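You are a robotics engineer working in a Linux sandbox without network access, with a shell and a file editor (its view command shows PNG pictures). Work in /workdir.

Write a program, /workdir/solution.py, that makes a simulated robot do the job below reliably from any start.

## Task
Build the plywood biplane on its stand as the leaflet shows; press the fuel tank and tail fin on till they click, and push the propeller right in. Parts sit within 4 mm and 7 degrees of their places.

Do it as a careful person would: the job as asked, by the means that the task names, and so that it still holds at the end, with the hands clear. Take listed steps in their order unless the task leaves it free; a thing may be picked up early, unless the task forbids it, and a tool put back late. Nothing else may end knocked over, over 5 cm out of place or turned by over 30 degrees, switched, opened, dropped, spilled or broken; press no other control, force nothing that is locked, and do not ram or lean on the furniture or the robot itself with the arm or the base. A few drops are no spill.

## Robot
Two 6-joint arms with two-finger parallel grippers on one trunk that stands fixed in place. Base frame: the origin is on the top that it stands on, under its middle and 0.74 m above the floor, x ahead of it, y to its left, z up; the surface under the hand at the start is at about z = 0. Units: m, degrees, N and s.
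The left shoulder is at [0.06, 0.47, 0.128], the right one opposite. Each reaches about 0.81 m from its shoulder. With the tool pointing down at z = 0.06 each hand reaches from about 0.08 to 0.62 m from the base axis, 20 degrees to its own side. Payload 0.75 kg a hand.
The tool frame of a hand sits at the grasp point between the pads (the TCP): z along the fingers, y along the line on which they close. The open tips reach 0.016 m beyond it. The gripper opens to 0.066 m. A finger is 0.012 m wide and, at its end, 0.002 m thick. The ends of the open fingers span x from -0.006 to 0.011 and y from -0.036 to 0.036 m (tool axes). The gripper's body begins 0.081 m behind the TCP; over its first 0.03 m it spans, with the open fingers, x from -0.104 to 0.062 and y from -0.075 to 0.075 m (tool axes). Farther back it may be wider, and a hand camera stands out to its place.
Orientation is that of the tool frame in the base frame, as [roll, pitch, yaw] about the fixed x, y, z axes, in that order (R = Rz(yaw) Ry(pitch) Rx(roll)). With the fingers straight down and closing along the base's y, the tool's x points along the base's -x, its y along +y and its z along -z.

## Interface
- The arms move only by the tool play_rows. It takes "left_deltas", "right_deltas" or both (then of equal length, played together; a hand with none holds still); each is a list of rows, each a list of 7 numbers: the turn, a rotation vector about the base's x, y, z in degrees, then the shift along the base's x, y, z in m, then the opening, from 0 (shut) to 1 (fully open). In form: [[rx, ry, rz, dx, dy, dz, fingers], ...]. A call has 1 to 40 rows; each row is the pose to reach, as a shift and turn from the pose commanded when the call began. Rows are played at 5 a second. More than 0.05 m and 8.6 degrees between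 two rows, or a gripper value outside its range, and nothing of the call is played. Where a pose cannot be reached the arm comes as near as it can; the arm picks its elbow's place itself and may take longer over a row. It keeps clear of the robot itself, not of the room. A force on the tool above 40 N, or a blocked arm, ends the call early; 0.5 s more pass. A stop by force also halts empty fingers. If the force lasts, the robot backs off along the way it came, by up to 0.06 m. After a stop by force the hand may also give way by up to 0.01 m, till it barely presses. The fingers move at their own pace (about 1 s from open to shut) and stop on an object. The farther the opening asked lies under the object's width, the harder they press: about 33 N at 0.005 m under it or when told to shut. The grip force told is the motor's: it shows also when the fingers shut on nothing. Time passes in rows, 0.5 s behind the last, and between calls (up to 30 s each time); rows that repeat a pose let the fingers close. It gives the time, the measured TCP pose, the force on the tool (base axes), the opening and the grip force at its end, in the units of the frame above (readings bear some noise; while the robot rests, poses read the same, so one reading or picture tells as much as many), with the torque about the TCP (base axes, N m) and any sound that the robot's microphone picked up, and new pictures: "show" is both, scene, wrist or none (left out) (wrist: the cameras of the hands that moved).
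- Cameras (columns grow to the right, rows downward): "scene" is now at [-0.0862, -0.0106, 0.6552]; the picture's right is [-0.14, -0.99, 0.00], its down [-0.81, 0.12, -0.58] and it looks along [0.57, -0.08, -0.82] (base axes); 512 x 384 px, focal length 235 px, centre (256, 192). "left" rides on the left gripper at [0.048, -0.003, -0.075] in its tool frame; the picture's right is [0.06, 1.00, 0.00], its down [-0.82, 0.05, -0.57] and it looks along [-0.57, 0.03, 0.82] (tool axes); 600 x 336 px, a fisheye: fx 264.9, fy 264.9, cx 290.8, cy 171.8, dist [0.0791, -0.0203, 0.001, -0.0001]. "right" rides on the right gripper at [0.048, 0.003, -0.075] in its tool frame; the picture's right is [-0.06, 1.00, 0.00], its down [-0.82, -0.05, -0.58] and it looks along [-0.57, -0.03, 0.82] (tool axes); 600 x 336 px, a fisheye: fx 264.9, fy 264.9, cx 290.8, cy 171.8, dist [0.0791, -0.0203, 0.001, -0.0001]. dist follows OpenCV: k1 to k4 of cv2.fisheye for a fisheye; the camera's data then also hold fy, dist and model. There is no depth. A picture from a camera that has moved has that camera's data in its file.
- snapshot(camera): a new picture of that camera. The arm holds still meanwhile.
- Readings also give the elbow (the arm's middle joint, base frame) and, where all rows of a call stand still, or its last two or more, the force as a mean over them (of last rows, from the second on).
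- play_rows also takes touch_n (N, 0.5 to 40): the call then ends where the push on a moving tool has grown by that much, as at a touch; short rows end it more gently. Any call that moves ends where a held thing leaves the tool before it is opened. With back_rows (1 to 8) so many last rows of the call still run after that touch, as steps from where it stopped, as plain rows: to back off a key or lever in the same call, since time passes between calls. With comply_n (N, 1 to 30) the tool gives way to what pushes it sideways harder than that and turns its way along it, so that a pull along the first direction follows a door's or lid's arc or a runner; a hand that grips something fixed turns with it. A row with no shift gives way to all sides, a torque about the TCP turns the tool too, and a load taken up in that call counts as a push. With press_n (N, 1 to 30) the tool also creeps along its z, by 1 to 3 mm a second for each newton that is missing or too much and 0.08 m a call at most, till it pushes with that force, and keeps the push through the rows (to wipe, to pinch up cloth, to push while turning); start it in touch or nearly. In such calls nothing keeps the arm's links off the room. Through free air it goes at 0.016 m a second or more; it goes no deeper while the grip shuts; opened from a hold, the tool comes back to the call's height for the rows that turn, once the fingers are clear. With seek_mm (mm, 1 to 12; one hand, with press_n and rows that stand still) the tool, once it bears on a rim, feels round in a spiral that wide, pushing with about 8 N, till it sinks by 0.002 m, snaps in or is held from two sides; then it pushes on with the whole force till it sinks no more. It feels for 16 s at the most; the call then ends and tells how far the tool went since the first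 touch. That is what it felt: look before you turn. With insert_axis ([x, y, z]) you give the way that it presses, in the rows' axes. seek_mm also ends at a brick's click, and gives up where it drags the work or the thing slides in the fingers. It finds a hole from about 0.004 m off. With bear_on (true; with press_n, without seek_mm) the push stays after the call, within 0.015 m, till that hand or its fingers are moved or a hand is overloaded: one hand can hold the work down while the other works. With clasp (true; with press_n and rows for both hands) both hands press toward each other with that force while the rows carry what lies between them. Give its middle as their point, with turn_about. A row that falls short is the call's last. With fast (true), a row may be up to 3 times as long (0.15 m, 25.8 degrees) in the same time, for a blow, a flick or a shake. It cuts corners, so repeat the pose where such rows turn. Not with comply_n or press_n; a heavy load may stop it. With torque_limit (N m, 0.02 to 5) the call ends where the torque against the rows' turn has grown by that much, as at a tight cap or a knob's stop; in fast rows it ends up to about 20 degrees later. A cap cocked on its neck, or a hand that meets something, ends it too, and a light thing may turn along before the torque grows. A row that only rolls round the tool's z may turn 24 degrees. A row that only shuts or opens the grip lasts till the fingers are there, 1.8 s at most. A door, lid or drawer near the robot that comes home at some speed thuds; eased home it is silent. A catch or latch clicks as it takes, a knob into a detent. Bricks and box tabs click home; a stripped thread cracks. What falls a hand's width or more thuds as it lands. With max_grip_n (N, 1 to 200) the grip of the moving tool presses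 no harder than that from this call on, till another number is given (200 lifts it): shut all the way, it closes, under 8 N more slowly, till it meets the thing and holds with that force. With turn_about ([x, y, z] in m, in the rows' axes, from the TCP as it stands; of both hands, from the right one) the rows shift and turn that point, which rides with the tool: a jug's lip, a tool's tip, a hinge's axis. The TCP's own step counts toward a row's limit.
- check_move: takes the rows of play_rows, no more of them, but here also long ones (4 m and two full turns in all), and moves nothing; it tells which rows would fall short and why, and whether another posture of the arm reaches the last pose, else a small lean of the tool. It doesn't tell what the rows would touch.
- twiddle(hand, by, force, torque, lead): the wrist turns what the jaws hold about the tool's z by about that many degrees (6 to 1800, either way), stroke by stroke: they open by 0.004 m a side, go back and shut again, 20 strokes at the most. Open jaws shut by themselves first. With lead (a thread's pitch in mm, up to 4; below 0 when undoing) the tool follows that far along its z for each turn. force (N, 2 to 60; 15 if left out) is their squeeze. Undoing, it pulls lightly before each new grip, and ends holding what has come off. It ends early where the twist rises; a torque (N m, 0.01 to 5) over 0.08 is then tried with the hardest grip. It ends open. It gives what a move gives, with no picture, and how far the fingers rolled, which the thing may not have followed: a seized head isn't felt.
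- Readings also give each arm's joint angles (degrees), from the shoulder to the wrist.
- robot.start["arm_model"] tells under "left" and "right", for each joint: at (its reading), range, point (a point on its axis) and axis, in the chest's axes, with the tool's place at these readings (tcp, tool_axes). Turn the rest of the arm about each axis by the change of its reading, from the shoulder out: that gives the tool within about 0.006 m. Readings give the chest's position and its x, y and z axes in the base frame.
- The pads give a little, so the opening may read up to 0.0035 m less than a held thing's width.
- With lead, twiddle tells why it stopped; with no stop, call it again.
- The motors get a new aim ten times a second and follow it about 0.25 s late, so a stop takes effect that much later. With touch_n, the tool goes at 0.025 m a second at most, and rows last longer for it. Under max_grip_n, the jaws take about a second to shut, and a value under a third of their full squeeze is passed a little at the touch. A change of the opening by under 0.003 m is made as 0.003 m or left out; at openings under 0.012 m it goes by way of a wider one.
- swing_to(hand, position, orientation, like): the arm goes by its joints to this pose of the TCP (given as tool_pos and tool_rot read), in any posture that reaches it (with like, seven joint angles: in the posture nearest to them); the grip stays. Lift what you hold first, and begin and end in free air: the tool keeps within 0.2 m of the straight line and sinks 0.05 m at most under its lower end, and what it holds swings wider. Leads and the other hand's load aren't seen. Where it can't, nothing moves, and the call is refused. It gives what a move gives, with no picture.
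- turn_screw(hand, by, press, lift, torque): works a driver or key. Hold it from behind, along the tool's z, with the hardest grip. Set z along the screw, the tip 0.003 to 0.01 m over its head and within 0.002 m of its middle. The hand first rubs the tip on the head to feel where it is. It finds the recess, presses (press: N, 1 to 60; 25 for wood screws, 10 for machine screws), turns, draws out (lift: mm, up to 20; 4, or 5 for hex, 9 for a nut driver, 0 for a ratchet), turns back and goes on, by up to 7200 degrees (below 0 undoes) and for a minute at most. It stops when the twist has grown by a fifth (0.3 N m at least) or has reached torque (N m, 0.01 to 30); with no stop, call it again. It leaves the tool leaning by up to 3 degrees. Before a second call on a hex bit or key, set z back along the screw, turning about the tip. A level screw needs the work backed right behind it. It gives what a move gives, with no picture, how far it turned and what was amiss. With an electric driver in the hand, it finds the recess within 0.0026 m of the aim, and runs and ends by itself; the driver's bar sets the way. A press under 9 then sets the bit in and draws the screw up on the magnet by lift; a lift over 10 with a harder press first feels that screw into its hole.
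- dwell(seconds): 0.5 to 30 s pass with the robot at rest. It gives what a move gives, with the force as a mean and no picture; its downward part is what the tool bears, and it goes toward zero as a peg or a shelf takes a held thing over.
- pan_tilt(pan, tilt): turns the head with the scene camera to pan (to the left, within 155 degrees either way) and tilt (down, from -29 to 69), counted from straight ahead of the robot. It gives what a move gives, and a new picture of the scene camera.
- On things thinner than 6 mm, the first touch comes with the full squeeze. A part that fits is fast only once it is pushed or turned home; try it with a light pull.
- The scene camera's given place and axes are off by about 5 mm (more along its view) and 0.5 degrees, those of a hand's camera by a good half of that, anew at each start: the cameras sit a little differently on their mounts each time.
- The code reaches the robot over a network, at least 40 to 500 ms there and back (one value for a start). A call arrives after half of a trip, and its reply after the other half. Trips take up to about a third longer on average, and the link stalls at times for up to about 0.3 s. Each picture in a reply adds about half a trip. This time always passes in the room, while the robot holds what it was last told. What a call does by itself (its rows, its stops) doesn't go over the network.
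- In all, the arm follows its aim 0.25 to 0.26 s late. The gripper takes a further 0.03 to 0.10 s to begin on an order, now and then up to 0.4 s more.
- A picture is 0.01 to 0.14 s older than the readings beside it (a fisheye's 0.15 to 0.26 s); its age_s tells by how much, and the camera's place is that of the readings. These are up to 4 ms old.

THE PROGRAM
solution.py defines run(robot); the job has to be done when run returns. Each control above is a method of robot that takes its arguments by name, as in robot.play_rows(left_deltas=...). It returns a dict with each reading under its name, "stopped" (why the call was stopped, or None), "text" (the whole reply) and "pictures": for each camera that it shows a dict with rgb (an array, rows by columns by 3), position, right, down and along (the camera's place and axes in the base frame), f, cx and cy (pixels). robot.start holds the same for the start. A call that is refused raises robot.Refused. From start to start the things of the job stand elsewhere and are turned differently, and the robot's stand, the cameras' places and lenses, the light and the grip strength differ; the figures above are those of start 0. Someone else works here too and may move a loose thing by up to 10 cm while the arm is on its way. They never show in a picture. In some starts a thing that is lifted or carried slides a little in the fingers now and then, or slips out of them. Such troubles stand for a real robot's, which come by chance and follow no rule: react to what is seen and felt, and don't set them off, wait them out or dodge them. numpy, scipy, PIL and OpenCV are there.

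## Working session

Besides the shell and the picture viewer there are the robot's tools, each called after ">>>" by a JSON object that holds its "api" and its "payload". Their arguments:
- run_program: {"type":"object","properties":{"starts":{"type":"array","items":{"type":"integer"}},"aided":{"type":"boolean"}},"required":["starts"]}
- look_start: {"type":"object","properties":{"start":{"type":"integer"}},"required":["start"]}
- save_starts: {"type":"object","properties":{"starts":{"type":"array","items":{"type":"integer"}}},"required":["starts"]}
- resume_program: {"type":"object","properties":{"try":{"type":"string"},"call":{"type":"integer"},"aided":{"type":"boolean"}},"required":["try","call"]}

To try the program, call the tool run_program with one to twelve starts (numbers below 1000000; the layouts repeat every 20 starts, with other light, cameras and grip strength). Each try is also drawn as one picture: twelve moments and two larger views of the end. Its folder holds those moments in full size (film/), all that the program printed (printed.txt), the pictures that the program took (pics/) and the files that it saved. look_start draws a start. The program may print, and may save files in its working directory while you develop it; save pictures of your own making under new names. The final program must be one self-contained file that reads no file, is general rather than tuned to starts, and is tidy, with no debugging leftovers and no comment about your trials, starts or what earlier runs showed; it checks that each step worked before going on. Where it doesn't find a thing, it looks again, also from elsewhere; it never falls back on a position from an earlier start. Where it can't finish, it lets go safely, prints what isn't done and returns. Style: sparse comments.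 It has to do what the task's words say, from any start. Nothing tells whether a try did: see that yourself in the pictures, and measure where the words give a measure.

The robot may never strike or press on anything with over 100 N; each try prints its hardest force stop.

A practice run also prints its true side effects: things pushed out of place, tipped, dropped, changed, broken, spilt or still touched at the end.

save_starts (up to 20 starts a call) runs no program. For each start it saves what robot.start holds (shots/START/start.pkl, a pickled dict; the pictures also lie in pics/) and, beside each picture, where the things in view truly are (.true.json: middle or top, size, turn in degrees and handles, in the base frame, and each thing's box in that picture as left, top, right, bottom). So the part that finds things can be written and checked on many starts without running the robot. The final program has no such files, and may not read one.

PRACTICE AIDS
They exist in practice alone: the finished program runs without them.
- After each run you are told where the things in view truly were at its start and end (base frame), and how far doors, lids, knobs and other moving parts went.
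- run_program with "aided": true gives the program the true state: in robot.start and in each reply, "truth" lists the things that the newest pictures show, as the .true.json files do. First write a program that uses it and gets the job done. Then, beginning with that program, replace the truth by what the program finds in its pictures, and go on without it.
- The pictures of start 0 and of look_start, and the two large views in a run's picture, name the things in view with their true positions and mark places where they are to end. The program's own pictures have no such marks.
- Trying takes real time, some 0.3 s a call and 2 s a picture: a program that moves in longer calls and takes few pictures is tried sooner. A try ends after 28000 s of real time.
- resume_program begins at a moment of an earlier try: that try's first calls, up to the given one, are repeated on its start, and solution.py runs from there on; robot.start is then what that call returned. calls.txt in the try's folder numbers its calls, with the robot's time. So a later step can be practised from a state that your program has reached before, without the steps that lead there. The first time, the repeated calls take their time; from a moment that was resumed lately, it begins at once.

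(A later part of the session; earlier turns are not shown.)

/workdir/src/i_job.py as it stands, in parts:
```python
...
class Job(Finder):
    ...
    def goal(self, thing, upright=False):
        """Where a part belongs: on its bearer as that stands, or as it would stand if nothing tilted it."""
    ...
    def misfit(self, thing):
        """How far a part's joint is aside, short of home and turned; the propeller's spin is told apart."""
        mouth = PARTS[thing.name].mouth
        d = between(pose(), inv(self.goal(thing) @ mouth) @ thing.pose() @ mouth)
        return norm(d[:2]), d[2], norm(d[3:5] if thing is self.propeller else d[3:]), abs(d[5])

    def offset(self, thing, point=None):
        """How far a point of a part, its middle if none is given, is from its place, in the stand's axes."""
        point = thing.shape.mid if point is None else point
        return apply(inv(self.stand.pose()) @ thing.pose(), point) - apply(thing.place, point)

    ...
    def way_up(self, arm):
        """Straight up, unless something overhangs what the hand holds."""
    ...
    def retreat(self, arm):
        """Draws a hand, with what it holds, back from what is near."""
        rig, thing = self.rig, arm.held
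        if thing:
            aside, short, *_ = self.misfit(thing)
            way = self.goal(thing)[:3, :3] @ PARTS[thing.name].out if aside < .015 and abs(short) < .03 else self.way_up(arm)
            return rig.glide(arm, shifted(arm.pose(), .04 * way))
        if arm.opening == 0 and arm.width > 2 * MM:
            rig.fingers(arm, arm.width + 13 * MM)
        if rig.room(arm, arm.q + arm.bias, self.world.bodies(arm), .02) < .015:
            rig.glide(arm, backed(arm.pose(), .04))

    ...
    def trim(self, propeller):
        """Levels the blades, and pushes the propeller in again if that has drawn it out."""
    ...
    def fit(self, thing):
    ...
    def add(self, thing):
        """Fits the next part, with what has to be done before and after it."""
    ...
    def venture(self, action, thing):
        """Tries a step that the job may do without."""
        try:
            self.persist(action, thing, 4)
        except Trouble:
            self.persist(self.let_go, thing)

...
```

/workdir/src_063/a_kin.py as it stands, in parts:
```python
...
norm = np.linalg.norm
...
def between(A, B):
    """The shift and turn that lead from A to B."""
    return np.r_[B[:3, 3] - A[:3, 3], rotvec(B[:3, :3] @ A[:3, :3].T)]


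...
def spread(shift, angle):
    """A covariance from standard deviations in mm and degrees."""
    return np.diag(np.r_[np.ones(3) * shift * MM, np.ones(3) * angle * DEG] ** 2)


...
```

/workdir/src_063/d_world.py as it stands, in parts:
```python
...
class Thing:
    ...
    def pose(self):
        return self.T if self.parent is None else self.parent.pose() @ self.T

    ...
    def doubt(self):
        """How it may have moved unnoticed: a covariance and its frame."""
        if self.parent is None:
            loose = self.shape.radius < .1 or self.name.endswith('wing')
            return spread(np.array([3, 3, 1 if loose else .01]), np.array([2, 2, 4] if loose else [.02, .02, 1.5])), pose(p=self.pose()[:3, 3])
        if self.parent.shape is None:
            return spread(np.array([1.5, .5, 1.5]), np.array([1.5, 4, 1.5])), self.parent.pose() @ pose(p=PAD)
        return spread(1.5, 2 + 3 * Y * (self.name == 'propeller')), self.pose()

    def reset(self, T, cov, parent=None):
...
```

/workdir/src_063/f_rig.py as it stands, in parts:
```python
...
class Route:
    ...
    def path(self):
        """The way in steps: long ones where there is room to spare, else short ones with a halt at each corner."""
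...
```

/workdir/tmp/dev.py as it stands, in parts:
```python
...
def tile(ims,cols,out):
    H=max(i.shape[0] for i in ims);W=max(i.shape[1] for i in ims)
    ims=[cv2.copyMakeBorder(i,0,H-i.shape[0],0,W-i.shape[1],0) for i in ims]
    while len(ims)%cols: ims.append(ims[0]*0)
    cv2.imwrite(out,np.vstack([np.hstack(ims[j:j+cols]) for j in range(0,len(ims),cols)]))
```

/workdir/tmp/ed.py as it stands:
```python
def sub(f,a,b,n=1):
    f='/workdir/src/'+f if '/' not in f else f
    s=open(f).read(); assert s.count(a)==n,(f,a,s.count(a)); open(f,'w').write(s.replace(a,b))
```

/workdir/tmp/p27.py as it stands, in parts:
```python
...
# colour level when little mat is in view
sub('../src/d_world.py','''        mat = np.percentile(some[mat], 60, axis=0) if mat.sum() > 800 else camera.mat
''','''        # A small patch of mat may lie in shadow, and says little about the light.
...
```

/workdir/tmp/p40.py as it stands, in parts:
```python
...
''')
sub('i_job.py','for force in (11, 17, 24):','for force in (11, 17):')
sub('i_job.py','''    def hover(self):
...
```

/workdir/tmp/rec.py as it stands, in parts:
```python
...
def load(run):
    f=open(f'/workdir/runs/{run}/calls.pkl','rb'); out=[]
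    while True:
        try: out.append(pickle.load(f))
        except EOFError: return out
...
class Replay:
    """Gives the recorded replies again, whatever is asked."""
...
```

```bash
cd /workdir; cat src/g_plan.py; cat tmp/rec.py tmp/t74.py; ls runs/064_start414 | head -50
```

```text
from f_rig import *
# ---------------------------------------------------------------- grips

class Part:
    """Where a part goes on the stand, on what, and how; and where it can be gripped.

    Its mouth is the middle of the joint's leading face, of the given size; it slides on by its depth.
    A site is (axis along which the fingers close, width, middle, cost of fitting the part with that grip),
    and may add how far beyond the middle the pads go.
    Its spot is (point, axes along which the fingertips may be open, opening) for pressing it down.
    """

    def __init__(self, place, on, depth, mouth, size, male, spot, sites, alike=(pose(),), axes=np.eye(3)):
        self.place, self.depth, self.size = pose(p=np.array(place) * MM), depth * MM, np.array(size) * MM
        self.mouth, self.on, self.male, self.sites, self.alike = pose(axes, np.array(mouth) * MM), on, male, sites, alike
        self.out, self.spot = axes[:, 2], spot


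def wing_sites(chord):
    """A wing is held well up between the pads where there is room for that."""
    return ([(Y, chord, (x, 0, 3), abs(x) / 20 + (4.5 - beyond) / 2, beyond) for x in (0, -25, 25, -55, 55) for beyond in (4.5, 2.3, 0, -2.3)]
            + [(Z, 6, (15, y * (chord / 2 - 7), 3), 12) for y in (-1, 1)])


def likes(height=None, ends=True):
    """The turns that leave a part looking the same: end for end, and upside down."""
    return [A @ B for A in (pose(), pose(rz(np.pi)))[:1 + ends] for B in [pose()] + ([pose(ry(np.pi), height * MM * Z)] if height else [])]


PARTS = {
    'undercarriage': Part((0, -26, 8), 'stand', 12, (0, 0, 0), (24, 6), True, ((0, 0, 71), (X, Y), 0),
                          [(X, 6, (0, 0, 60), 0), (Y, 20, (0, 0, 60), .5), (X, 30, (0, 0, 49), .3), (Y, 36, (0, 0, 49), .3),
                           (Y, 6, (0, 0, 20), 1), (Y, 6, (23, 0, 30), 2), (Y, 6, (-23, 0, 30), 2)], likes()),
    'lower wing': Part((0, -26, 60), 'undercarriage', 19, (0, 0, 0), (6, 19), False, ((0, 0, 6), (X,), 18), wing_sites(42), likes(6)),
    'fuselage': Part((0, 2.9, 66), 'undercarriage', 13, (0, -28.9, 0), (6, 19), False, ((0, 9, 25.7), (X, Y), 0),
                     [(X, 18.5, (0, y, z), abs(y + 25) / 25) for y, z in ((-62, 22), (-29, 24), (-10, 22), (10, 17), (35, 20))]
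                     + [(X, 6, (0, -28.9, 46), .7), (Y, 20, (0, -28.9, 60), 6), (Z, 34.7, (0, -60, 17.3), 12)]),
    'strut': Part((78, -26, 60), 'lower wing', 6, (0, 0, 0), (6, 25), True, ((0, 0, 64), (Y,), 0),
                  [(X, 6, (0, 0, 54), .5), (Y, 36, (0, 0, 52), .3), (X, 6, (0, 0, 32), 0), (Y, 36, (0, 0, 12), .3), (X, 6, (0, 0, 10), 3)], likes(64)),
    'upper wing': Part((0, -26, 118), 'fuselage', 18, (0, 0, 0), (6, 19), False, ((0, 0, 6), (X,), 22), wing_sites(48), likes(6)),
    'tank': Part((0, -26, 124), 'fuselage', 12, (0, 0, 0), (6, 19), False, ((0, 0, 12.8), (Y,), 26),
                 [(X, 20, (0, y, z), abs(y) / 9) for y in (0, -9, 9) for z in (4.3, 8.5)] + [(Y, 36, (0, 0, z), .3) for z in (4.3, 8.5)]
                 + [(Z, 12.8, (0, y, 6.4), 9) for y in (-12, 12)], likes(12.8)),
    'tailplane': Part((0, 71, 91.7), 'fuselage', 18, (0, 0, 0), (6, 15), False, ((0, 0, 6), (X,), 16),
                      [(Y, 34, (0, 0, z), 0) for z in (.7, 5.3)] + [(Z, 6, (x, 9, 3), 3) for x in (-28, 28)], likes(6, False)),
    'fin': Part((0, 72.2, 97.7), 'fuselage', 12, (0, -1.2, 0), (6, 15), False, ((0, -1.2, 12.9), (X,), 7.5),
                [(X, 6, (0, 2, 21.5), 0), (Y, 28, (0, -1.2, 8.5), .3), (X, 16, (0, -1.2, 8.5), .3), (X, 6, (0, 7, 33), 1)]),
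    'propeller': Part((0, -75, 76), 'fuselage', 22, (0, 17, 10), (5, 5), True, ((0, -8.5, 17), (X,), 54),
                      [(Y, 6, (x, -8.5, 10), abs(x) / 12 - 1.5) for x in (-19, 19, -32, 32)] + [(Z, 16, (x, -8.5, 10), 1) for x in (-22, 22)]
                      + [(Z, 15, (0, -12.5, 10), 1)], likes(20, False), rx(np.pi / 2)),
}
SNAPPING = 'tank', 'fin'


class Grip:
    """A pose of the tool in a part's frame."""

    def __init__(self, T, width, cost, margin=16 * MM, askew=0):
        self.T, self.width, self.cost, self.askew = T, width, cost, askew
        self.opening = min(width + margin, WIDEST)


def backed(T, distance):
    return T @ pose(p=-distance * Z)


def grounded(name, start, grip, height):
    """The tool's pose for a grip on a loose part; fingertips that come near its underside are set at this height over it."""
    T = start @ grip.T
    low = min(apply(B, s.corners)[:, 2].min() for s, B in hand(T, grip.opening)[:2]) - apply(start, SHAPES[name].corners)[:, 2].min()
    return shifted(T, (height - low) * Z * (abs(low) < 3.5 * MM))


@functools.cache
def grips(name, tight=False):
    """The grips on a part. Those for tight places open less, and may be askew."""
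    found, body = [], [(SHAPES[name], pose())]
    for (axis, width, middle, cost, *beyond), angle, sign in itertools.product(PARTS[name].sites, range(-165, 181, 15), (1, -1)):
        approach = turn(axis * angle * DEG) @ (X if axis[2] else -Z)
        frame = pose(np.c_[np.cross(sign * axis, approach), sign * axis, approach], (middle + sum(beyond) * approach) * MM)
        if gap(hand(frame @ pose(p=-PAD), (width + 5) * MM), body, 2 * MM) >= 1.5 * MM:
            for askew in (0, -8, 8) if tight else (0,):
                grip = Grip(frame @ pose(rx(askew * DEG)) @ pose(p=-PAD), width * MM, cost, (8 if tight else 16) * MM, abs(askew))
                if gap(hand(grip.T, grip.opening)[:2] + hand(backed(grip.T, 12 * MM), grip.opening)[:2], body, 2 * MM) >= 1.5 * MM:
                    found.append(grip)
    return found


def awkwardness(q):
    a = q / DEG
    return (max(55 - a[2], 0) / 25) ** 2 + (max(a[2] - 140, 0) / 20) ** 2 + (a[3] / 130) ** 2 + (max(35 - a[4], a[4] - 105, 0) / 18) ** 2 + (a[5] / 160) ** 4


def strain(arm, poses):
    """How awkward these poses are, one after the other; infinite if the arm can't take them."""
    qs = np.array([ik(arm.side, T) for T in poses])
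    if not reachable(qs) or np.ptp(qs, axis=0).max() > 60 * DEG:
        return np.inf
    return max(awkwardness(q) for q in qs)


def tilted(part, corner, amount):
    """The part's pose, in its own frame, with one corner of the joint leading."""
    angles = np.where(part.size < 10 * MM, 10, 6) * corner * amount * DEG * (.7 if part is PARTS['upper wing'] else 1)
    pivot = part.mouth @ pose(p=np.r_[corner * part.size / 2, 0])
    return pivot @ pose(turn([-angles[1], angles[0], 0])) @ inv(pivot)


CORNERS = np.array([(1, 1), (-1, -1), (1, -1), (-1, 1)])


class Planner:
    """Chooses arms and grips that take a part from where it is to its place."""

    def __init__(self, rig, thing, goal, obstacles=None):
        self.rig, self.thing, self.start, self.goal, self.part = rig, thing, thing.pose(), goal, PARTS[thing.name]
        self.obstacles = obstacles or rig.world.bodies(thing, *rig.arms)
        self.slack = 2.5 * MM * (thing.parent in rig.arms and not obstacles)
        if thing.parent is None:
            # A loose part that seems sunk into what it lies on is taken to lie on top.
            above = min(apply(self.start, thing.shape.corners), key=lambda corner: corner[2]) + 4 * MM * Z
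            self.start = shifted(self.start, max(4 * MM - cast(self.obstacles, above, -Z[None])[0][0], 0) * Z)

    def cramp(self, arm, poses, width, least):
        room = .008
        for T in poses:
            room = self.rig.room(arm, ik(arm.side, T), self.obstacles, room, width)
            if room < least - self.slack:
                return np.inf
        return (1 - room / .008) ** 2 * 2

    def picking(self, arm, grip):
        T = self.start @ grip.T
        cost = np.inf if T[2, 2] > .05 else strain(arm, [T, backed(T, .05), shifted(T, .04 * Z)]) * .6 + (1 + T[2, 2]) * 1.5
        if cost == np.inf:
            return cost
        if self.thing.parent in (None, *self.rig.arms):
            T = grounded(self.thing.name, self.start, grip, 2 * MM)
        return cost + self.cramp(arm, [T, backed(T, .02), backed(T, .05)], grip.opening, 1.2 * MM)

    def blinded(self, arm, grip, poses):
        """The cost of something coming close to the camera, or between it and the part."""
        eyes = np.array([apply(T, arm.camera.T[:3, 3]) for T in poses])
        cost = 7 * (1 - min(shape.nearest(apply(inv(B), eyes), .04) for shape, B in self.obstacles) / .04)
        for eye, T in zip(eyes, poses) if cost else ():
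            rays = apply(T @ inv(grip.T), self.thing.shape.skin[::7]) - eye
            cost += 8 * (cast(self.obstacles, eye - 4 * MM * Z, rays / norm(rays, axis=1)[:, None])[0] < .05).mean()
        return cost

    def surroundings(self):
        points = np.vstack([apply(B, shape.skin) for shape, B in self.obstacles])
        points = points[norm(points - apply(self.goal @ self.part.mouth, self.part.depth * Z), axis=1) < .035]
        return points[::len(points) // 40 + 1]

    def hidden(self, arm, T, width):
        """The share of what lies round the joint that is behind the fingers or outside the picture."""
        view = T @ arm.camera.T
        far = norm(self.surroundings - view[:3, 3], axis=1)
        rays = (self.surroundings - view[:3, 3]) / far[:, None]
        outside = (abs(rays @ view[:3, :2]) > [.82, .55]).any(1)
        return (outside | (cast(hand(T, width)[:2], view[:3, 3], rays, False)[0] < far)).sum() / max(len(far), 1)

    def corners(self, arm, grip, goal):
        entry = goal @ pose(p=self.part.out * self.part.depth)
        found = []
        for corner in CORNERS:
            T = entry @ tilted(self.part, corner, 1) @ grip.T
            # Feeling forward on the top tab, or upward on the nose, would lever the model out of its joints.
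            risky = corner[1] > 0 and self.thing.name in ('upper wing', 'tank', 'propeller')
            cost = strain(arm, [T, goal @ grip.T, shifted(T, goal[:3, :3] @ self.part.out * .02)]) + 4 * risky
            if cost < np.inf:
                found.append((cost + self.cramp(arm, [T], grip.width, 2 * MM) + self.blinded(arm, grip, [T, goal @ grip.T]), corner))
        return sorted((f for f in found if f[0] < np.inf), key=lambda f: f[0])

    def seating(self, arm, grip, alike):
        """The cost of fitting the part with this grip, turned as one of its likes."""
        T = self.goal @ alike @ grip.T
        if T[2, 2] > .05 or strain(arm, [T, backed(T, .04)]) == np.inf:
            return np.inf
        hovering = shifted(T, self.goal[:3, :3] @ self.part.out * (self.part.depth + 4 * MM))
        cost = grip.cost + (1 + T[2, 2]) * 3 + 10 * max(self.hidden(arm, hovering, grip.width) - .3, 0)
        cost += self.cramp(arm, [T], grip.width + 5 * MM, .5 * MM)
        cost += cost < np.inf and self.cramp(arm, [backed(T, .015), backed(T, .04)], grip.width + 10 * MM, 2 * MM)
        corners = self.corners(arm, Grip(alike @ grip.T, grip.width, 0), self.goal) if cost < np.inf else []
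        return cost + corners[0][0] + .2 * (4 - len(corners)) if corners else np.inf

    def best_seating(self, arm, grip):
        # A part is kept the way up that it came; the tank clicks no other way.
        flip = np.inf if self.thing.name in SNAPPING else 20 * self.thing.sided
        return min(((self.seating(arm, grip, alike) + (flip if alike[2, 2] < 0 else 0), alike) for alike in self.part.alike), key=lambda s: s[0])

    @staticmethod
    def apart(first, second):
        """Whether two hands can hold the part together, and come and go."""
        a, b = first.T, second.T
        if a[:3, 2] @ b[:3, 2] > .5:
            return False
        holding = hand(a, first.width), hand(b, second.width)
        moving = [hand(g.T, g.width + .012) + hand(backed(g.T, .02), g.width + .012) for g in (first, second)]
        return all(gap(x, y, .006) >= .005 for x, y in ((moving[0], holding[1]), (moving[1], holding[0])))

    def meeting(self, giver, first, second):
        """A pose of the part at which one hand can pass it to the other."""
        taker, rng = self.rig.other(giver), self.rig.rng
        across = unit(first.T[:3, 2] - second.T[:3, 2]) * (1 if giver.side == 'right' else -1)
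        base = turn(unit(np.cross(across, Y)) * np.arccos(np.clip(across @ Y, -1, 1)))
        middle, options = (first.T[:3, 3] + second.T[:3, 3]) / 2, []
        for _ in range(500):
            R = turn(rng.normal(size=3) * .35) @ ry(rng.uniform(-np.pi, np.pi)) @ base
            spot = rng.uniform([.12, -.25, .07], [.42, .25, .26])
            H = pose(R, spot - R @ middle)
            cost = strain(giver, [H @ first.T, backed(H @ first.T, .04)])
            cost += cost < np.inf and strain(taker, [H @ second.T, backed(H @ second.T, .05)])
            if cost < np.inf:
                options.append((cost * .5 + spot[2] * 6 + 1.5 * np.exp(-(norm(spot[:2] - self.goal[:2, 3]) / .13) ** 2), H))
        for cost, H in sorted(options, key=lambda o: o[0])[:60]:
            qs = [ik(giver.side, H @ first.T), ik(taker.side, H @ second.T)]
            if all(self.rig.room(arm, ik(arm.side, T), self.obstacles, .021, WIDEST, load, q) > .02 for arm, T, load, q in (
                    (giver, H @ first.T, (self.thing.shape, inv(first.T)), None), (giver, backed(H @ first.T, .05), None, qs[1]),
                    (taker, H @ second.T, None, None), (taker, backed(H @ second.T, .05), None, qs[0]))):
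                return cost, H
        return np.inf, None

    def picks(self, tight, avoid=(), among=None):
        """The ways to pick the part up as (cost, arm, grip), the best first."""
        self.rig.boldness = 6 * MM * tight
        found = [(self.picking(arm, grip) + grip.askew / 8 + avoid.count((arm, grip)), arm, grip)
                 for arm in self.rig.arms if arm.held in (None, self.thing) for grip in among or grips(self.thing.name, tight)]
        return sorted((f for f in found if f[0] < np.inf), key=lambda f: f[0])

    def pinches(self):
        """Some rough grips, wherever the fingers can span the part, as (arm, grip)."""
        skin, centre, found = apply(self.start, self.thing.shape.skin), self.thing.centre(), []
        for point, yaw in itertools.product([centre, *(.2 * centre + .8 * skin[::len(skin) // 24])], np.arange(0, 360, 15) * DEG):
            local = (skin - point) @ rz(yaw)
            halves = [local[abs(local[:, 0] - x) < 4 * MM] for x in (-4 * MM, 4 * MM)]
            if all(map(len, halves)):
                lows, highs = np.array([h.min(0) for h in halves]), np.array([h.max(0) for h in halves])
                span, skew = highs[:, 1].max() - lows[:, 1].min(), np.ptp(lows[:, 1]) + np.ptp(highs[:, 1])
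                middle = point + rz(yaw) @ [0, lows[:, 1].min() + span / 2, lows[:, 2].min() + 7 * MM]
                for arm, lean in itertools.product(self.rig.arms, range(-60, 61, 20)) if span < .057 else ():
                    T = pose(rz(yaw) @ DOWN @ ry(lean * DEG), middle) @ pose(p=-PAD)
                    cost = norm(middle - centre) / .01 + span / .02 + skew / .002 + abs(lean) / 30 + strain(arm, [T])
                    found.append((cost, arm, Grip(inv(self.start) @ T, span, 20, 9 * MM, 12)))
        return list(itertools.islice(((arm, grip) for _, arm, grip in sorted(found, key=lambda f: f[0]) if self.picking(arm, grip) < np.inf
                                      and gap(hand(grip.T, grip.opening), [(self.thing.shape, pose())], MM) >= MM), 12))

    def ends(self):
        found = [(self.best_seating(arm, grip)[0], arm, grip) for arm in self.rig.arms for grip in grips(self.thing.name)]
        return [f for f in found if f[0] < np.inf]

    def plan(self, starts):
        """The least cost from one of the starts on, and a list of (arm, grip, where that grip is taken)."""
        plans = [(cost + self.best_seating(arm, grip)[0], [(arm, grip, None)]) for cost, arm, grip in starts]
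        best = min(plans, key=lambda p: p[0], default=(np.inf, None))
        if best[0] > 7 and starts:
            pairs = sorted(((a[0] + b[0] + 3, a, b) for a in starts for b in self.ends if a[1] is not b[1]), key=lambda p: p[0])
            tried = 0
            for cost, (_, giver, first), (_, taker, second) in pairs[:1500]:
                if cost + 1.5 > best[0] or tried > 25:
                    break
                if self.apart(first, second):
                    tried += 1
                    extra, H = self.meeting(giver, first, second)
                    if cost + extra < best[0]:
                        best = cost + extra, [(giver, first, None), (taker, second, H)]
        return best if best[0] < np.inf else (np.inf, None)
import pickle, time, atexit
class Rec:
    """Records all calls and replies (dev only)."""
    def __init__(s,robot): s.r=robot; s.start=robot.start; s.Refused=robot.Refused; s.f=open('calls.pkl','wb'); pickle.dump(('start',{},robot.start),s.f); s.n=0; s.last=robot.start; s.truth=robot.start.get('truth')
    def __getattr__(s,k):
        def f(**kw):
            r=getattr(s.r,k)(**kw); s.n+=1; s.last=r; pickle.dump((k,kw,r),s.f); s.f.flush()
            if r.get('truth'): s.truth=r['truth']
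            return r
        return f
def load(run):
    f=open(f'/workdir/runs/{run}/calls.pkl','rb'); out=[]
    while True:
        try: out.append(pickle.load(f))
        except EOFError: return out
def extra(r): return ' | '.join(l for l in r['text'].split('\n') if not l.startswith(('left_','right_','chest','head','t:','left joints','right joints')))
class End(BaseException): pass
class Replay:
    """Gives the recorded replies again, whatever is asked."""
    class Refused(Exception): pass
    def __init__(s,run): s.C=load(run); s.start=s.C[0][2]; s.n=0
    def __getattr__(s,k):
        def f(**kw):
            s.n+=1
            if s.n>=len(s.C) or s.C[s.n][0]!=k: raise End('call %d %s'%(s.n,k))
            return s.C[s.n][2]
        return f
import sys,os,glob; sys.path[:0]=['/workdir/src_063','/workdir/tmp']
from i_job import *
import i_job
from rec import *
np.set_printoptions(precision=1,suppress=True,linewidth=200)
i_job.print=lambda *a:None
run,k,stop=sys.argv[1],sys.argv[2],int(sys.argv[3])
R=Replay(run); R.n,job=pickle.load(open('/workdir/runs/%s/state_%s.pkl'%(run,k),'rb')); job.rig.robot=R
for t in job.world.things: t.shape=SHAPES.get(t.name,t.shape)
C=Job.choose
def choose(s,t,*a):
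    if R.n>=stop: raise End
    return C(s,t,*a)
Job.choose=choose
try:
    job.venture(job.level,job.fuselage)
    for s in job.struts: job.persist(job.audit,s)
    job.add(job.upper_wing)
except End as e: print(R.n,e)
job.rig.robot=None; pickle.dump((R.n,job),open('/workdir/tmp/st_%s_%d.pkl'%(run[-3:],stop),'wb'))
calls.pkl
calls.txt
film
film.png
log.txt
ov
pics
printed.txt
solution.py
state_0.pkl
state_1.pkl
state_10.pkl
state_2.pkl
state_3.pkl
state_4.pkl
state_5.pkl
state_6.pkl
state_7.pkl
state_8.pkl
state_9.pkl
```

```bash
cd /workdir; cat tmp/devjob.py; cat tmp/dev_solution.py; cat tmp/bundle.py
```

```text
import sys,os,traceback,time,pickle; sys.path[:0]=['/workdir/src','/workdir/tmp']
from dev import *
import i_job
from i_job import *
from rec import *
LOG=open('log.txt','w',buffering=1); os.makedirs('ov',exist_ok=True)
ST={'n0':0,'rec':None,'cpu':0}
def say(*a):
    r=ST['rec']; print('%d'%(ST['n0']+r.n),'%.0f'%getattr(r,'last',r.start).get('t',0),*a,file=LOG)
def wrap(cls,name,after=None,before=None):
    f=getattr(cls,name)
    def g(*a,**k):
        if before: before(*a,**k)
        r=f(*a,**k)
        if after: after(r,*a,**k)
        return r
    setattr(cls,name,g)
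def overlay(pic,rig,focus):
    t=time.process_time(); n=ST['n0']+ST['rec'].n
    im=draw(pic,rig.world,1.5,things=[t for t in rig.world.things if t.fit is not None or t in focus])
    cv2.putText(im,str(n),(200,20),0,.6,(0,255,255),2); cv2.imwrite('ov/%d.jpg'%n,im); ST['cpu']+=time.process_time()-t
    say('  look',' '.join('%s%s:%.2f/%d'%('*'*(t in focus),t.name[:5],t.fit.support,t.fit.count) for t in rig.world.things if t.fit is not None and (t.fit.count or t in focus)))
wrap(Rig,'look',lambda r,rig,arm,*focus:overlay(r,rig,focus))
wrap(Rig,'look_round',lambda r,rig,*a:overlay(r,rig,()))
def called(r,rig,control,**k):
    e=extra(r) if control!='snapshot' else ''
    if r.get('stopped') or 'heard' in e or 'reach' in e or 'click' in e: say('  !!',control,e[:300])
wrap(Rig,'call',called)
wrap(Finder,'identify',lambda r,s,t,*a,**k:say(' identify',t.name,r,(t.centre()*1e3).round(0),t.pose()[2,:3].round(2),'z',t.pose()[:3,2].round(1)))
wrap(Finder,'find_leaflet',lambda r,s,p:say(' leaflet',s.leaflet.found,(s.leaflet.T[:2,3]*1e3).round()))
wrap(Planner,'plan',lambda r,s,*a:say(' plan',s.thing.name,'%.1f'%r[0],'bold'*(s.rig.boldness>0),[(a.side,round(g.width*1e3),(apply(g.T,PAD)*1e3).round().tolist(),g.T[:3,2].round(1).tolist()) for a,g,_ in r[1] or []]))
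wrap(Job,'take',lambda r,s,arm,t,g:say(' took',t.name,'w %.1f'%(arm.width*1e3),(between(g.T,inv(t.T))*[1e3,1e3,1e3,57,57,57]).round(1)))
def fl(r,s,*a):
    M=inv(s.job.goal(s.thing)@tilted(s.part,s.corner,s.stage[3]))@s.thing.pose()
    say('   stage',s.stage.round(1),'read',s.read.round(1),'seen',r.round(1),'rot',(rotvec(M[:3,:3])/DEG).round(1),'S',(s.job.stand.pose()[:2,3]*1e3).round(1))
wrap(Fitting,'look',fl,lambda s,*a:setattr(s,'read',s.place()))
def err(job,t): 
    M=inv(job.stand.pose()@t.place)@t.pose(); return np.r_[(apply(M,t.shape.mid)-t.shape.mid)*1e3,rotvec(M[:3,:3])/DEG].round(1)
def save(job,tag):
    rob=job.rig.robot; job.rig.robot=None; n=ST['n0']+ST['rec'].n
    pickle.dump((n,job),open('state_%s.pkl'%tag,'wb')); job.rig.robot=rob; say('saved',tag,'call',ST['rec'].n)
def begin(robot,state=None):
    ST['rec']=robot=Rec(robot)
    if state is None: return Job(robot)
    ST['n0'],job=pickle.load(open('/workdir/runs/'+state,'rb')); job.rig.robot=robot
    for t in job.world.things: t.shape=SHAPES.get(t.name)
    if 'leaflet' in job.furniture: job.leaflet=job.furniture.pop('leaflet')
    job.rig.__dict__.setdefault('rng',np.random.default_rng(0)); job.rig.__dict__.setdefault('clicks',0); job.rig.__dict__.setdefault('boldness',0); job.__dict__.setdefault('tried',[])
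    for t in job.parts: t.__dict__.setdefault('clicks',0); t.__dict__.setdefault('stuck',False); t.__dict__.setdefault('sunk',False); t.__dict__.setdefault('sided',True); t.__dict__.setdefault('misses',0)
    _,job.lower_wing,job.fuselage,*job.struts,job.upper_wing,job.tank,_,job.fin,job.propeller=job.parts; job.attempt=0
    job.propeller.place=PARTS['propeller'].place.copy(); job.rig.wall=max(job.rig.wall,.565)
    for a in job.rig.arms:
        a.adrift=True; a.command=a.tool; a.joints=list(robot.start[a.side+'_joint angles'])
    for t in job.done:
        if t.parent is not job.bearer(t): t.attach(job.bearer(t))
    return job
def auto(robot,*states):
    def far(s):
        job=pickle.load(open('/workdir/runs/'+s,'rb'))[1]; return sum(norm(a.tool[:3,3]-robot.start[a.side+'_tool_pos']) for a in job.rig.arms)
    return begin(robot,min(states,key=far))
def resumed(robot,run,k,n,step=None):
    """State k of a run, replayed up to its call n; then the real robot takes over."""
    R=Replay(run); job=begin(R,'%s/state_%s.pkl'%(run,k)); R.n=ST['n0']; R.C=R.C[:n+1]; F={}
    wrap(Fitting,'__init__',lambda r,s,*a:F.update(f=s))
    cmd={}
    wrap(Rig,'play',lambda r,rig,arm,*a,**k:cmd.update({arm:arm.command}))
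    try: (step or (lambda j:j.fit(j.parts[k])))(job)
    except End: pass
    ST['n0']=n; ST['rec']=job.rig.robot=Rec(robot); return job,F.get('f')
def side_view(rig,b,point,azs,dists=(.16,.19,.22),elevs=(10,20,30)):
    obst=rig.world.bodies(b); C=[]
    for az,roll,up,elev,dist in itertools.product(azs,(0,180),(-15,0,15),elevs,dists):
        d=rz(az*DEG)@ry(elev*DEG)@X; d2=rz(az*DEG)@ry((elev+up)*DEG)@X; right=unit(np.cross(d2,Z)); R=np.c_[right,np.cross(d2,right),d2]@rz(roll*DEG)
        Tt=pose(R,point-d*dist)@inv(b.camera.T); q=ik(b.side,Tt)
        if reachable(q) and rig.room(b,q,obst,.03,partner=rig.other(b).q)>.014: C.append((.2*abs(q[3])+.2*abs(q[5])+abs(up)*.01+elev*.03+dist*20,(az,elev,dist),Tt))
    c=min(C,key=lambda c:c[0]); rig.travel(b,c[2]); return c[1]
def tru(job,names=('lower wing','fuselage','wing strut','upper wing')):
    T=ST['rec'].truth or []
    return ' '.join('%s z%s t%d'%(t['name'][:3],[round(z*1e3) for z in t['foot_top_z']],t['tilt']) for n in names for t in T if t['name']==n)
def errs(job,P): return ' '.join('%s%s'%(p.name[:2],err(job,p)[[0,2,4,5]]) for p in P)
def named(cls,name):
    wrap(cls,name,before=lambda s,*a,**k:say(' >',name,*[getattr(x,'name',x) for x in a]))
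for n in('recover','put_down','press','search','look_over','move_aside','drag','reseat'): named(Job,n)
wrap(Job,'centre',before=lambda s,t,a:say(' > centre',t.name,len(a)))
wrap(Fitting,'withdraw',lambda r,s:say(' > withdraw',s.thing.name,'' if r else 'STUCK'))
wrap(Job,'audit',lambda r,s,t:say(' audit' if t in s.done else ' > AUDIT FAILED',t.name,err(s,t)))
wrap(Finder,'inspect',lambda r,s,t,*a,**k:t is s.stand and len(s.done)==10 and say('  offsets',' '.join('%s%s'%(p.name[:2],(s.offset(p)*1e3).round(1)) for p in s.done[4:])))
wrap(Job,'misfit',lambda r,s,t:ST.update(mis=r))
wrap(Finder,'inspect',lambda r,s,t,*a,**k:t.name in PARTS and t.parent is s.bearer(t) and say('   misfit',t.name,(np.array(s.misfit(t))*[1e3,1e3,57,57]).round(1)))
_T=Trouble.__init__
def _ti(s,*a): Exception.__init__(s,*a); ST['rec'] and say(' TROUBLE',*a)
Trouble.__init__=_ti
wrap(Job,'fit',lambda r,s,t:(say('DONE',t.name,err(s,t),'clicks',s.rig.clicks),save(s,len(s.done))))
def stop(r,s,t):
    if ST['last']<10 and len(s.done)>=ST['last']: raise End
wrap(Job,'fit',stop); ST['last']=10
def main(job,first=0,last=10):
    i_job.print=lambda *a:isinstance(a[0],Trouble) or say(' TROUBLE other',traceback.format_exc()[-700:])
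    try:
        if not job.done and not ST['n0']: job.persist(lambda _:job.survey(),job.parts[0],3); ST['S0']=job.stand.pose(); save(job,0)
        ST["last"]=last; job.build()
    except End: pass
    except Exception: say(traceback.format_exc()); print(traceback.format_exc()[-200:])
    job.wind_up()
    say('END',len(job.done),' '.join('%s%s'%(p.name[:2],err(job,p)[:3]) for p in job.done))
    say('cpu',time.process_time(),ST['cpu']); print('done',len(job.done))
def _sw(s):
    t,j=s.offset(s.fuselage,np.array([(0,68,20),(0,-29,0)])*MM); return 'tail %.1f lift %.1f'%(t[0]*1e3,j[2]*1e3)
wrap(Job,'askew',lambda r,s:r and say(' > askew',_sw(s)))
wrap(Job,'true_up',before=lambda s,t:len(s.done)<10 and say(' > true_up',len(s.done)))
wrap(Fitting,'look',lambda r,s,*a,**k:len(s.job.done)>6 and say('      sway',_sw(s.job)))
wrap(Job,'rake',lambda r,s,t,a,w:r and say(' > raked',(w*1e3).round()))
wrap(Job,'tow',lambda r,s,t,a,w:r and say(' > towed',(w*1e3).round()))
import sys; sys.path[:0]=['/workdir/tmp']
from devjob import *
def run(robot):
    main(begin(robot))
import glob,re,sys
out=''
for f in sorted(glob.glob('/workdir/src/[a-i]_*.py')):
    s=open(f).read(); s=re.sub(r'^from [a-i]_\w+ import \*\n','',s); out+=('\n\n' if out else '')+s.rstrip('\n')+'\n'
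open(sys.argv[1] if len(sys.argv)>1 else '/workdir/solution.py','w').write(out); print(len(out.split('\n')),'lines')
```

```bash
cd /workdir; export OMP_NUM_THREADS=1; cat > tmp/t80.py <<'E'
import sys,os,glob; sys.path[:0]=['/workdir/src','/workdir/tmp']
from i_job import *
import i_job, d_world
from rec import *
np.set_printoptions(precision=1,suppress=True,linewidth=200)
run,k,stop=sys.argv[1],sys.argv[2],int(sys.argv[3])
R=Replay(run); R.n,job=pickle.load(open('/workdir/runs/%s/state_%s.pkl'%(run,k),'rb')); job.rig.robot=R
for t in job.world.things: t.shape=SHAPES.get(t.name,t.shape)
L=Rig.look
def look(s,arm,*f):
    p=job.propeller
    sd=np.sqrt(np.diag(job.world.cov[p.at,p.at]))*[1e3,1e3,1e3,57,57,57]
    r=L(s,arm,*f)
    print(R.n,'prior sd',sd,'misfit',np.array(job.misfit(p))*[1e3,1e3,57,57],'rel',between(inv(job.fuselage.place)@p.place,p.T)*[1e3,1e3,1e3,57,57,57],p.fit and '%.2f'%p.fit.support)
    if R.n>=stop: raise End
    return r
Rig.look=look
try:
    if k=='9': job.add(job.propeller)
    job.venture(job.true_up,job.fuselage)
    for thing in job.fin, job.tank: job.venture(job.secure,thing)
    job.trim(job.propeller)
    print('trimmed',R.n)
except End as e: print(R.n,e)
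E
python3 tmp/t80.py 064_start414 9 452
```

```text
401 prior sd [0.  0.1 0.  0.1 0.1 0. ] misfit [238.8 202.   39.1   0.5] rel [90.9 48.4 22.7 -0.5 -0.7 89.6] 0.98
404 prior sd [0.  0.  0.  0.1 0.1 0. ] misfit [238.8 202.   39.1   0.5] rel [90.9 48.4 22.7 -0.4 -0.6 89.6] 0.90
406 prior sd [0.  0.  0.  0.1 0.1 0. ] misfit [238.8 202.   39.1   0.5] rel [90.9 48.4 22.7 -0.4 -0.5 89.6] 0.90
412 prior sd [2.3 1.5 3.4 2.5 4.5 2.5] misfit [234.7 200.7  39.2   0.6] rel [  37.4   86.8    4.2    0.6 -162.9    0.8] 0.94
414 prior sd [0.2 0.2 0.3 0.6 0.4 0.3] misfit [ 7.8 58.8 14.6  0. ] rel [  37.5   86.7    4.2    0.4 -162.8    0.6] 0.86
416 prior sd [0.2 0.2 0.3 0.5 0.3 0.3] misfit [ 3.7 37.  13.7  0.5] rel [  37.6   86.4    4.4    0.2 -162.7   -0.7] 0.87
418 prior sd [0.1 0.2 0.3 0.4 0.3 0.2] misfit [ 1.3 27.3 13.8  0.3] rel [  37.5   86.2    4.5    0.2 -162.7   -1.3] 0.85
420 prior sd [0.1 0.2 0.3 0.4 0.3 0.2] misfit [ 2.7 27.8 13.7  0.1] rel [  37.5   86.1    4.7    0.1 -162.9   -1.8] 0.89
422 prior sd [0.1 0.2 0.3 0.3 0.3 0.2] misfit [ 3.1 26.6 14.   0.2] rel [  37.5   86.1    4.7   -0.  -162.9   -2. ] 0.89
425 prior sd [0.3 0.5 0.5 0.7 0.6 0.6] misfit [ 0.7 19.8 13.3  0.3] rel [  37.5   86.1    4.5    0.  -162.7   -1.8] 0.84
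427 prior sd [0.3 0.5 0.6 0.8 0.7 0.6] misfit [ 0.5 15.4  0.8  0.5] rel [  37.8   86.     4.1   -0.1 -162.4   -2.3] 0.89
429 prior sd [0.4 0.5 0.7 0.8 0.7 0.6] misfit [0.1 4.  1.4 0.5] rel [  38.    85.9    3.6   -0.5 -162.1   -2.3] 0.97
431 prior sd [0.4 0.5 0.7 0.9 0.7 0.6] misfit [0.5 0.8 1.5 0.9] rel [  37.7   86.     4.    -0.2 -162.4   -2. ] 0.86
435 prior sd [1.5 2.6 1.  1.7 6.5 1.5] misfit [1.1 1.1 1.7 3.2] rel [ 0.5 -0.9 -1.2  1.1  3.2  1.3] 0.92
438 prior sd [1.5 0.4 0.7 1.2 8.  0.2] misfit [0.1 1.1 1.5 3.1] rel [-0.2 -0.9 -0.2  1.   3.1  1.2] 0.54
442 prior sd [0.2 0.2 0.3 0.5 1.  0.6] misfit [0.2 0.4 0.8 2.7] rel [-0.1 -0.3 -0.2  0.3  2.7  0.7] 0.97
445 prior sd [0.2 0.2 0.2 0.5 0.4 0.5] misfit [0.2 0.6 1.5 2.7] rel [-0.2 -0.6 -0.3  0.4  2.7  1.5] 1.00
447 prior sd [1.4 0.2 0.2 0.4 8.  0.3] misfit [15.1  3.9 32.7  1.8] rel [ -0.6  -6.6  -4.3 -32.7   1.8   0.6] 0.69
449 prior sd [0.2 0.5 0.5 1.1 0.7 0.8] misfit [16.9  3.5 35.8  0.1] rel [ -0.3  -6.1  -5.1 -35.8   0.1  -0.8] 0.76
452 prior sd [0.3 0.4 0.6 1.2 0.9 0.6] misfit [13.6  5.2 31.6  2.4] rel [ -2.7  -7.9  -2.8 -31.5   2.4   1.6] 0.75
452 
```

```bash
cd /workdir; cat > tmp/t81.py <<'E'
import sys; sys.path[:0]=['/workdir/src','/workdir/tmp']
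from rec import *; import cv2,numpy as np
from dev import tile
C=load('064_start414'); ims=[]
for n,box in ((438,(220,170,180,100)),(445,None),(447,(210,190,180,100)),(449,(210,165,180,100)),(452,(220,150,216,120)),(454,(220,130,216,120))):
    im=np.array(list(C[n][2]['pictures'].values())[0]['rgb'])[:,:,::-1]
    if box: x,y,w,h=box; im=im[y:y+h,x:x+w]
    ims.append(cv2.resize(im,(900,500),interpolation=cv2.INTER_CUBIC))
tile(ims,2,'/workdir/tmp/o.png')
E
python3 tmp/t81.py
```

```text
(no output)
```

View /workdir/tmp/o.png

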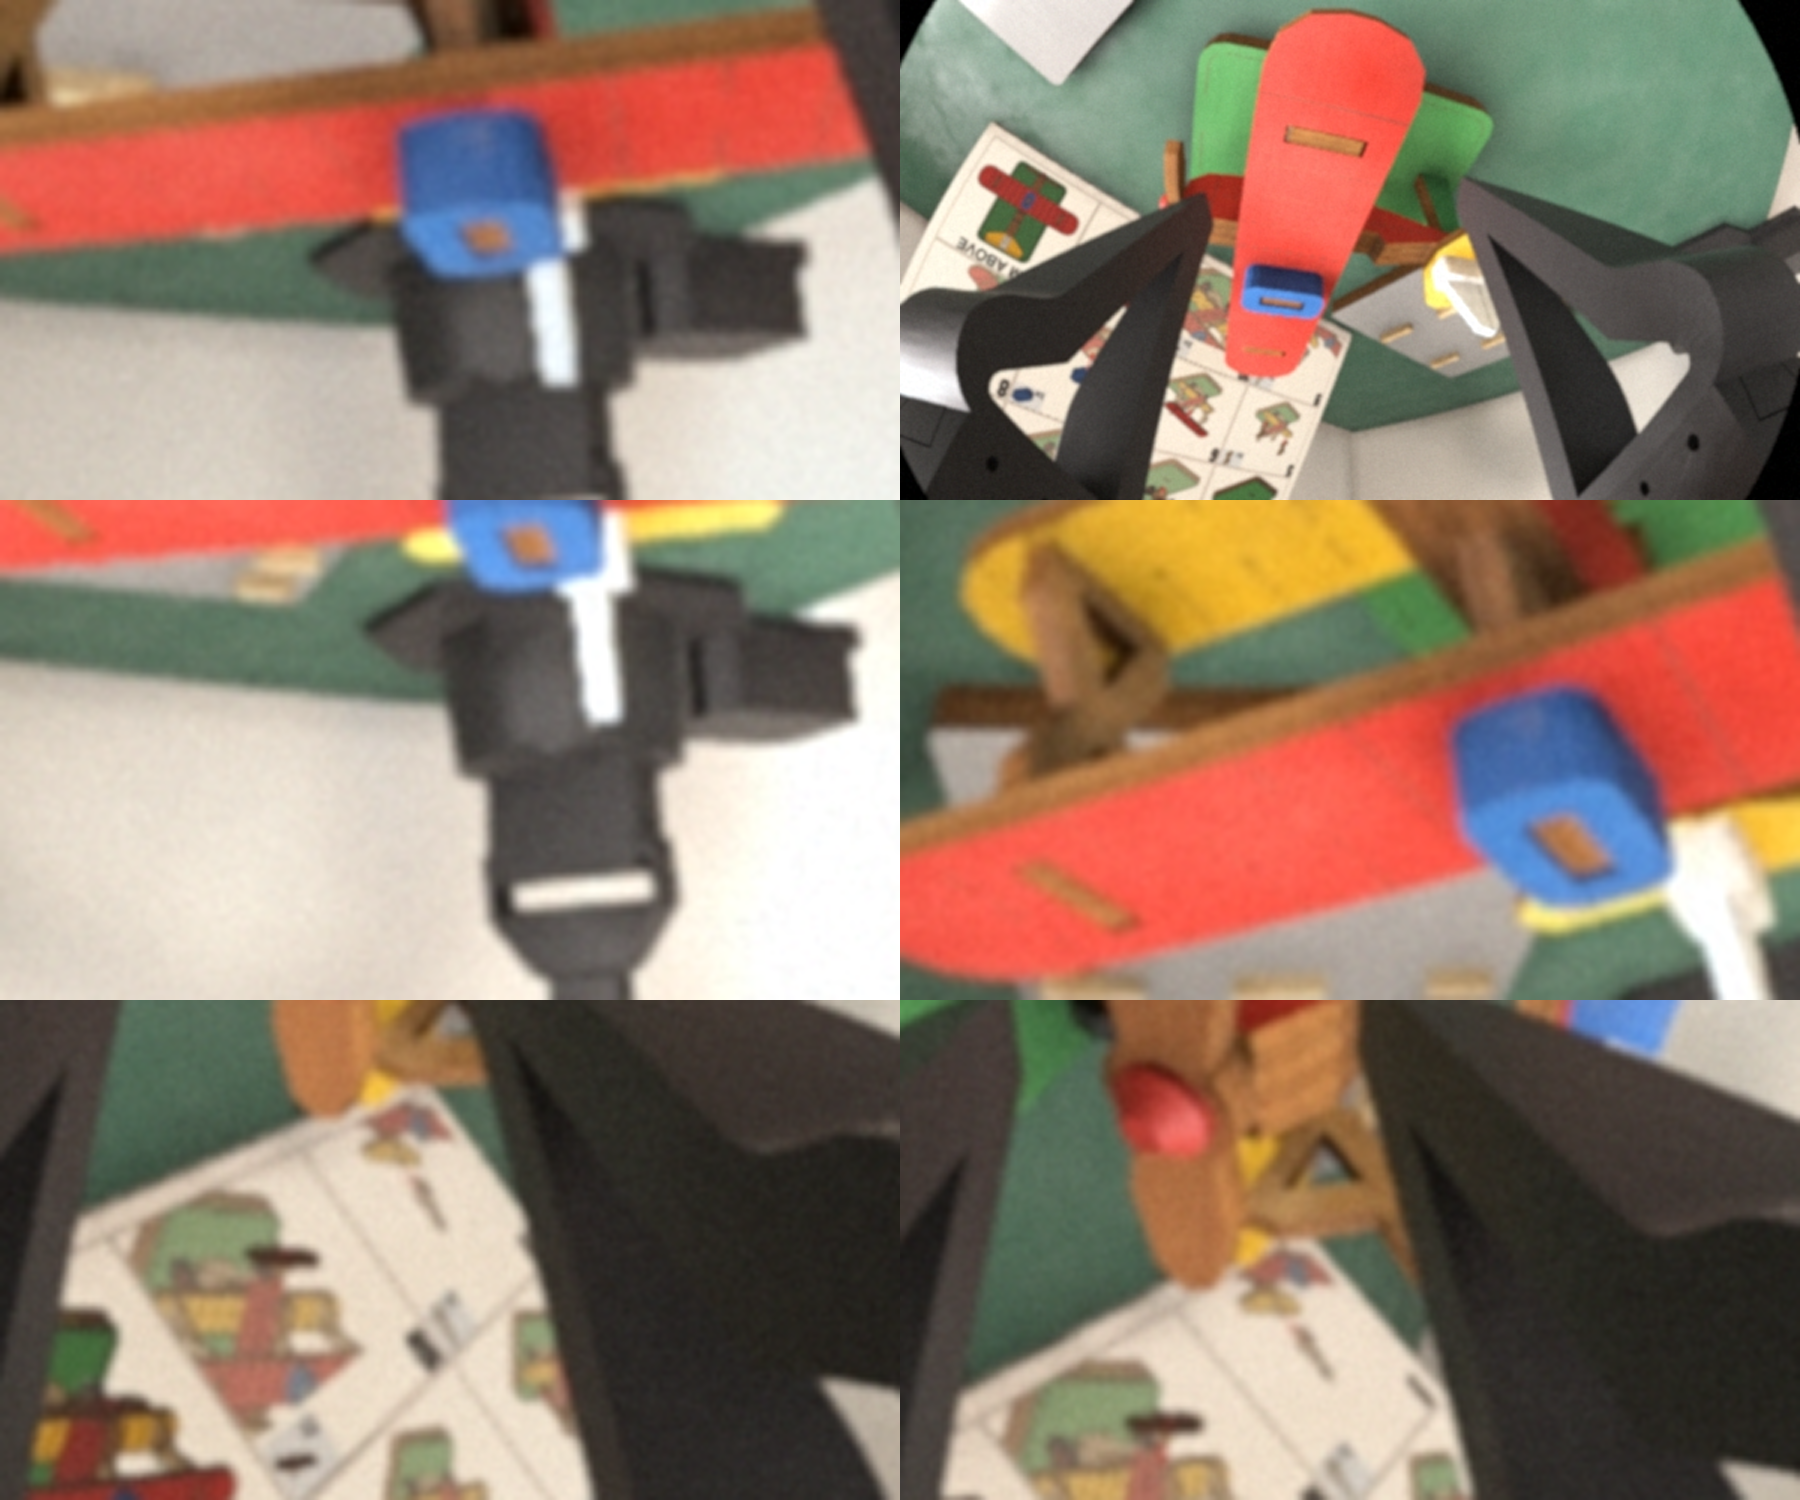

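```bash
cd /workdir; cp -r src src_064; cd tmp; cat > e40.py <<'E'
from ed import sub
sub('d_world.py',"""        return spread(1.5, 2 + 3 * Y * (self.name == 'propeller')), self.pose()
""","""        if self.name == 'propeller' and self.parent.name == 'fuselage':
            return spread(.3 + 1.2 * Y, .3 + 4.7 * Y), self.pose() @ pose(p=self.shape.mid)
        return spread(1.5, 2 + 3 * Y * (self.name == 'propeller')), self.pose()
""")
sub('i_job.py',"""            aside, short, *_ = self.misfit(thing)
            way = self.goal(thing)[:3, :3] @ PARTS[thing.name].out if aside < .015 and abs(short) < .03 else self.way_up(arm)
""","""            off, out = self.offset(thing), PARTS[thing.name].out
            way = self.goal(thing)[:3, :3] @ out if norm(np.cross(off, out)) < .015 and abs(off @ out) < .03 else self.way_up(arm)
""")
E
python3 e40.py; cd ..; export OMP_NUM_THREADS=1; python3 tmp/t80.py 064_start414 9 452 | tail -7; grep -n "mid" src/b_geo.py | head; cat > tmp/t82.py <<'E'
import sys; sys.path[:0]=['/workdir/src','/workdir/tmp']
from rec import *; import cv2,numpy as np
from dev import tile
C=load('064_start415'); ims=[]
for k in ('scene','left','right'): ims.append(cv2.resize(np.array(C[0][2]['pictures'][k]['rgb'])[:,:,::-1],(700,450)))
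for n,c in enumerate(C):
    if c[0]=='pan_tilt' and len(ims)<6: print(n,c[1]); ims.append(cv2.resize(np.array(c[2]['pictures']['scene']['rgb'])[:,:,::-1],(700,450)))
tile(ims,2,'/workdir/tmp/o.png')
E
python3 tmp/t82.py
```

```text
431 prior sd [0.4 0.5 0.7 0.9 0.7 0.6] misfit [0.5 0.8 1.5 0.9] rel [  37.7   86.     4.    -0.2 -162.4   -2. ] 0.86
435 prior sd [1.5 2.6 1.  1.7 6.5 1.5] misfit [1.1 1.1 1.7 3.2] rel [ 0.5 -0.9 -1.2  1.1  3.2  1.3] 0.92
438 prior sd [1.5 0.4 0.7 1.2 8.  0.2] misfit [0.1 1.1 1.5 3.1] rel [-0.2 -0.9 -0.2  1.   3.1  1.2] 0.54
442 prior sd [0.2 0.2 0.3 0.5 1.  0.6] misfit [0.2 0.4 0.8 2.7] rel [-0.1 -0.3 -0.2  0.3  2.7  0.7] 0.97
445 prior sd [0.2 0.2 0.2 0.5 0.4 0.5] misfit [0.2 0.6 1.5 2.7] rel [-0.2 -0.6 -0.3  0.4  2.7  1.5] 1.00
447 prior sd [1.4 0.2 0.2 0.4 8.  0.3] misfit [0.3 0.9 1.5 3.2] rel [-0.3 -0.7 -0.5  0.7  3.2  1.3] 0.55
trimmed 447
106:        self.mid, self.radius = (self.lo + self.hi) / 2, norm(self.hi - self.lo) / 2
131:        centre = apply(A, a.mid)
145:        c = apply(T, shape.mid) - o
15 {'pan': 0, 'tilt': 55}
16 {'pan': 12, 'tilt': 62}
17 {'pan': -25, 'tilt': 50}
```

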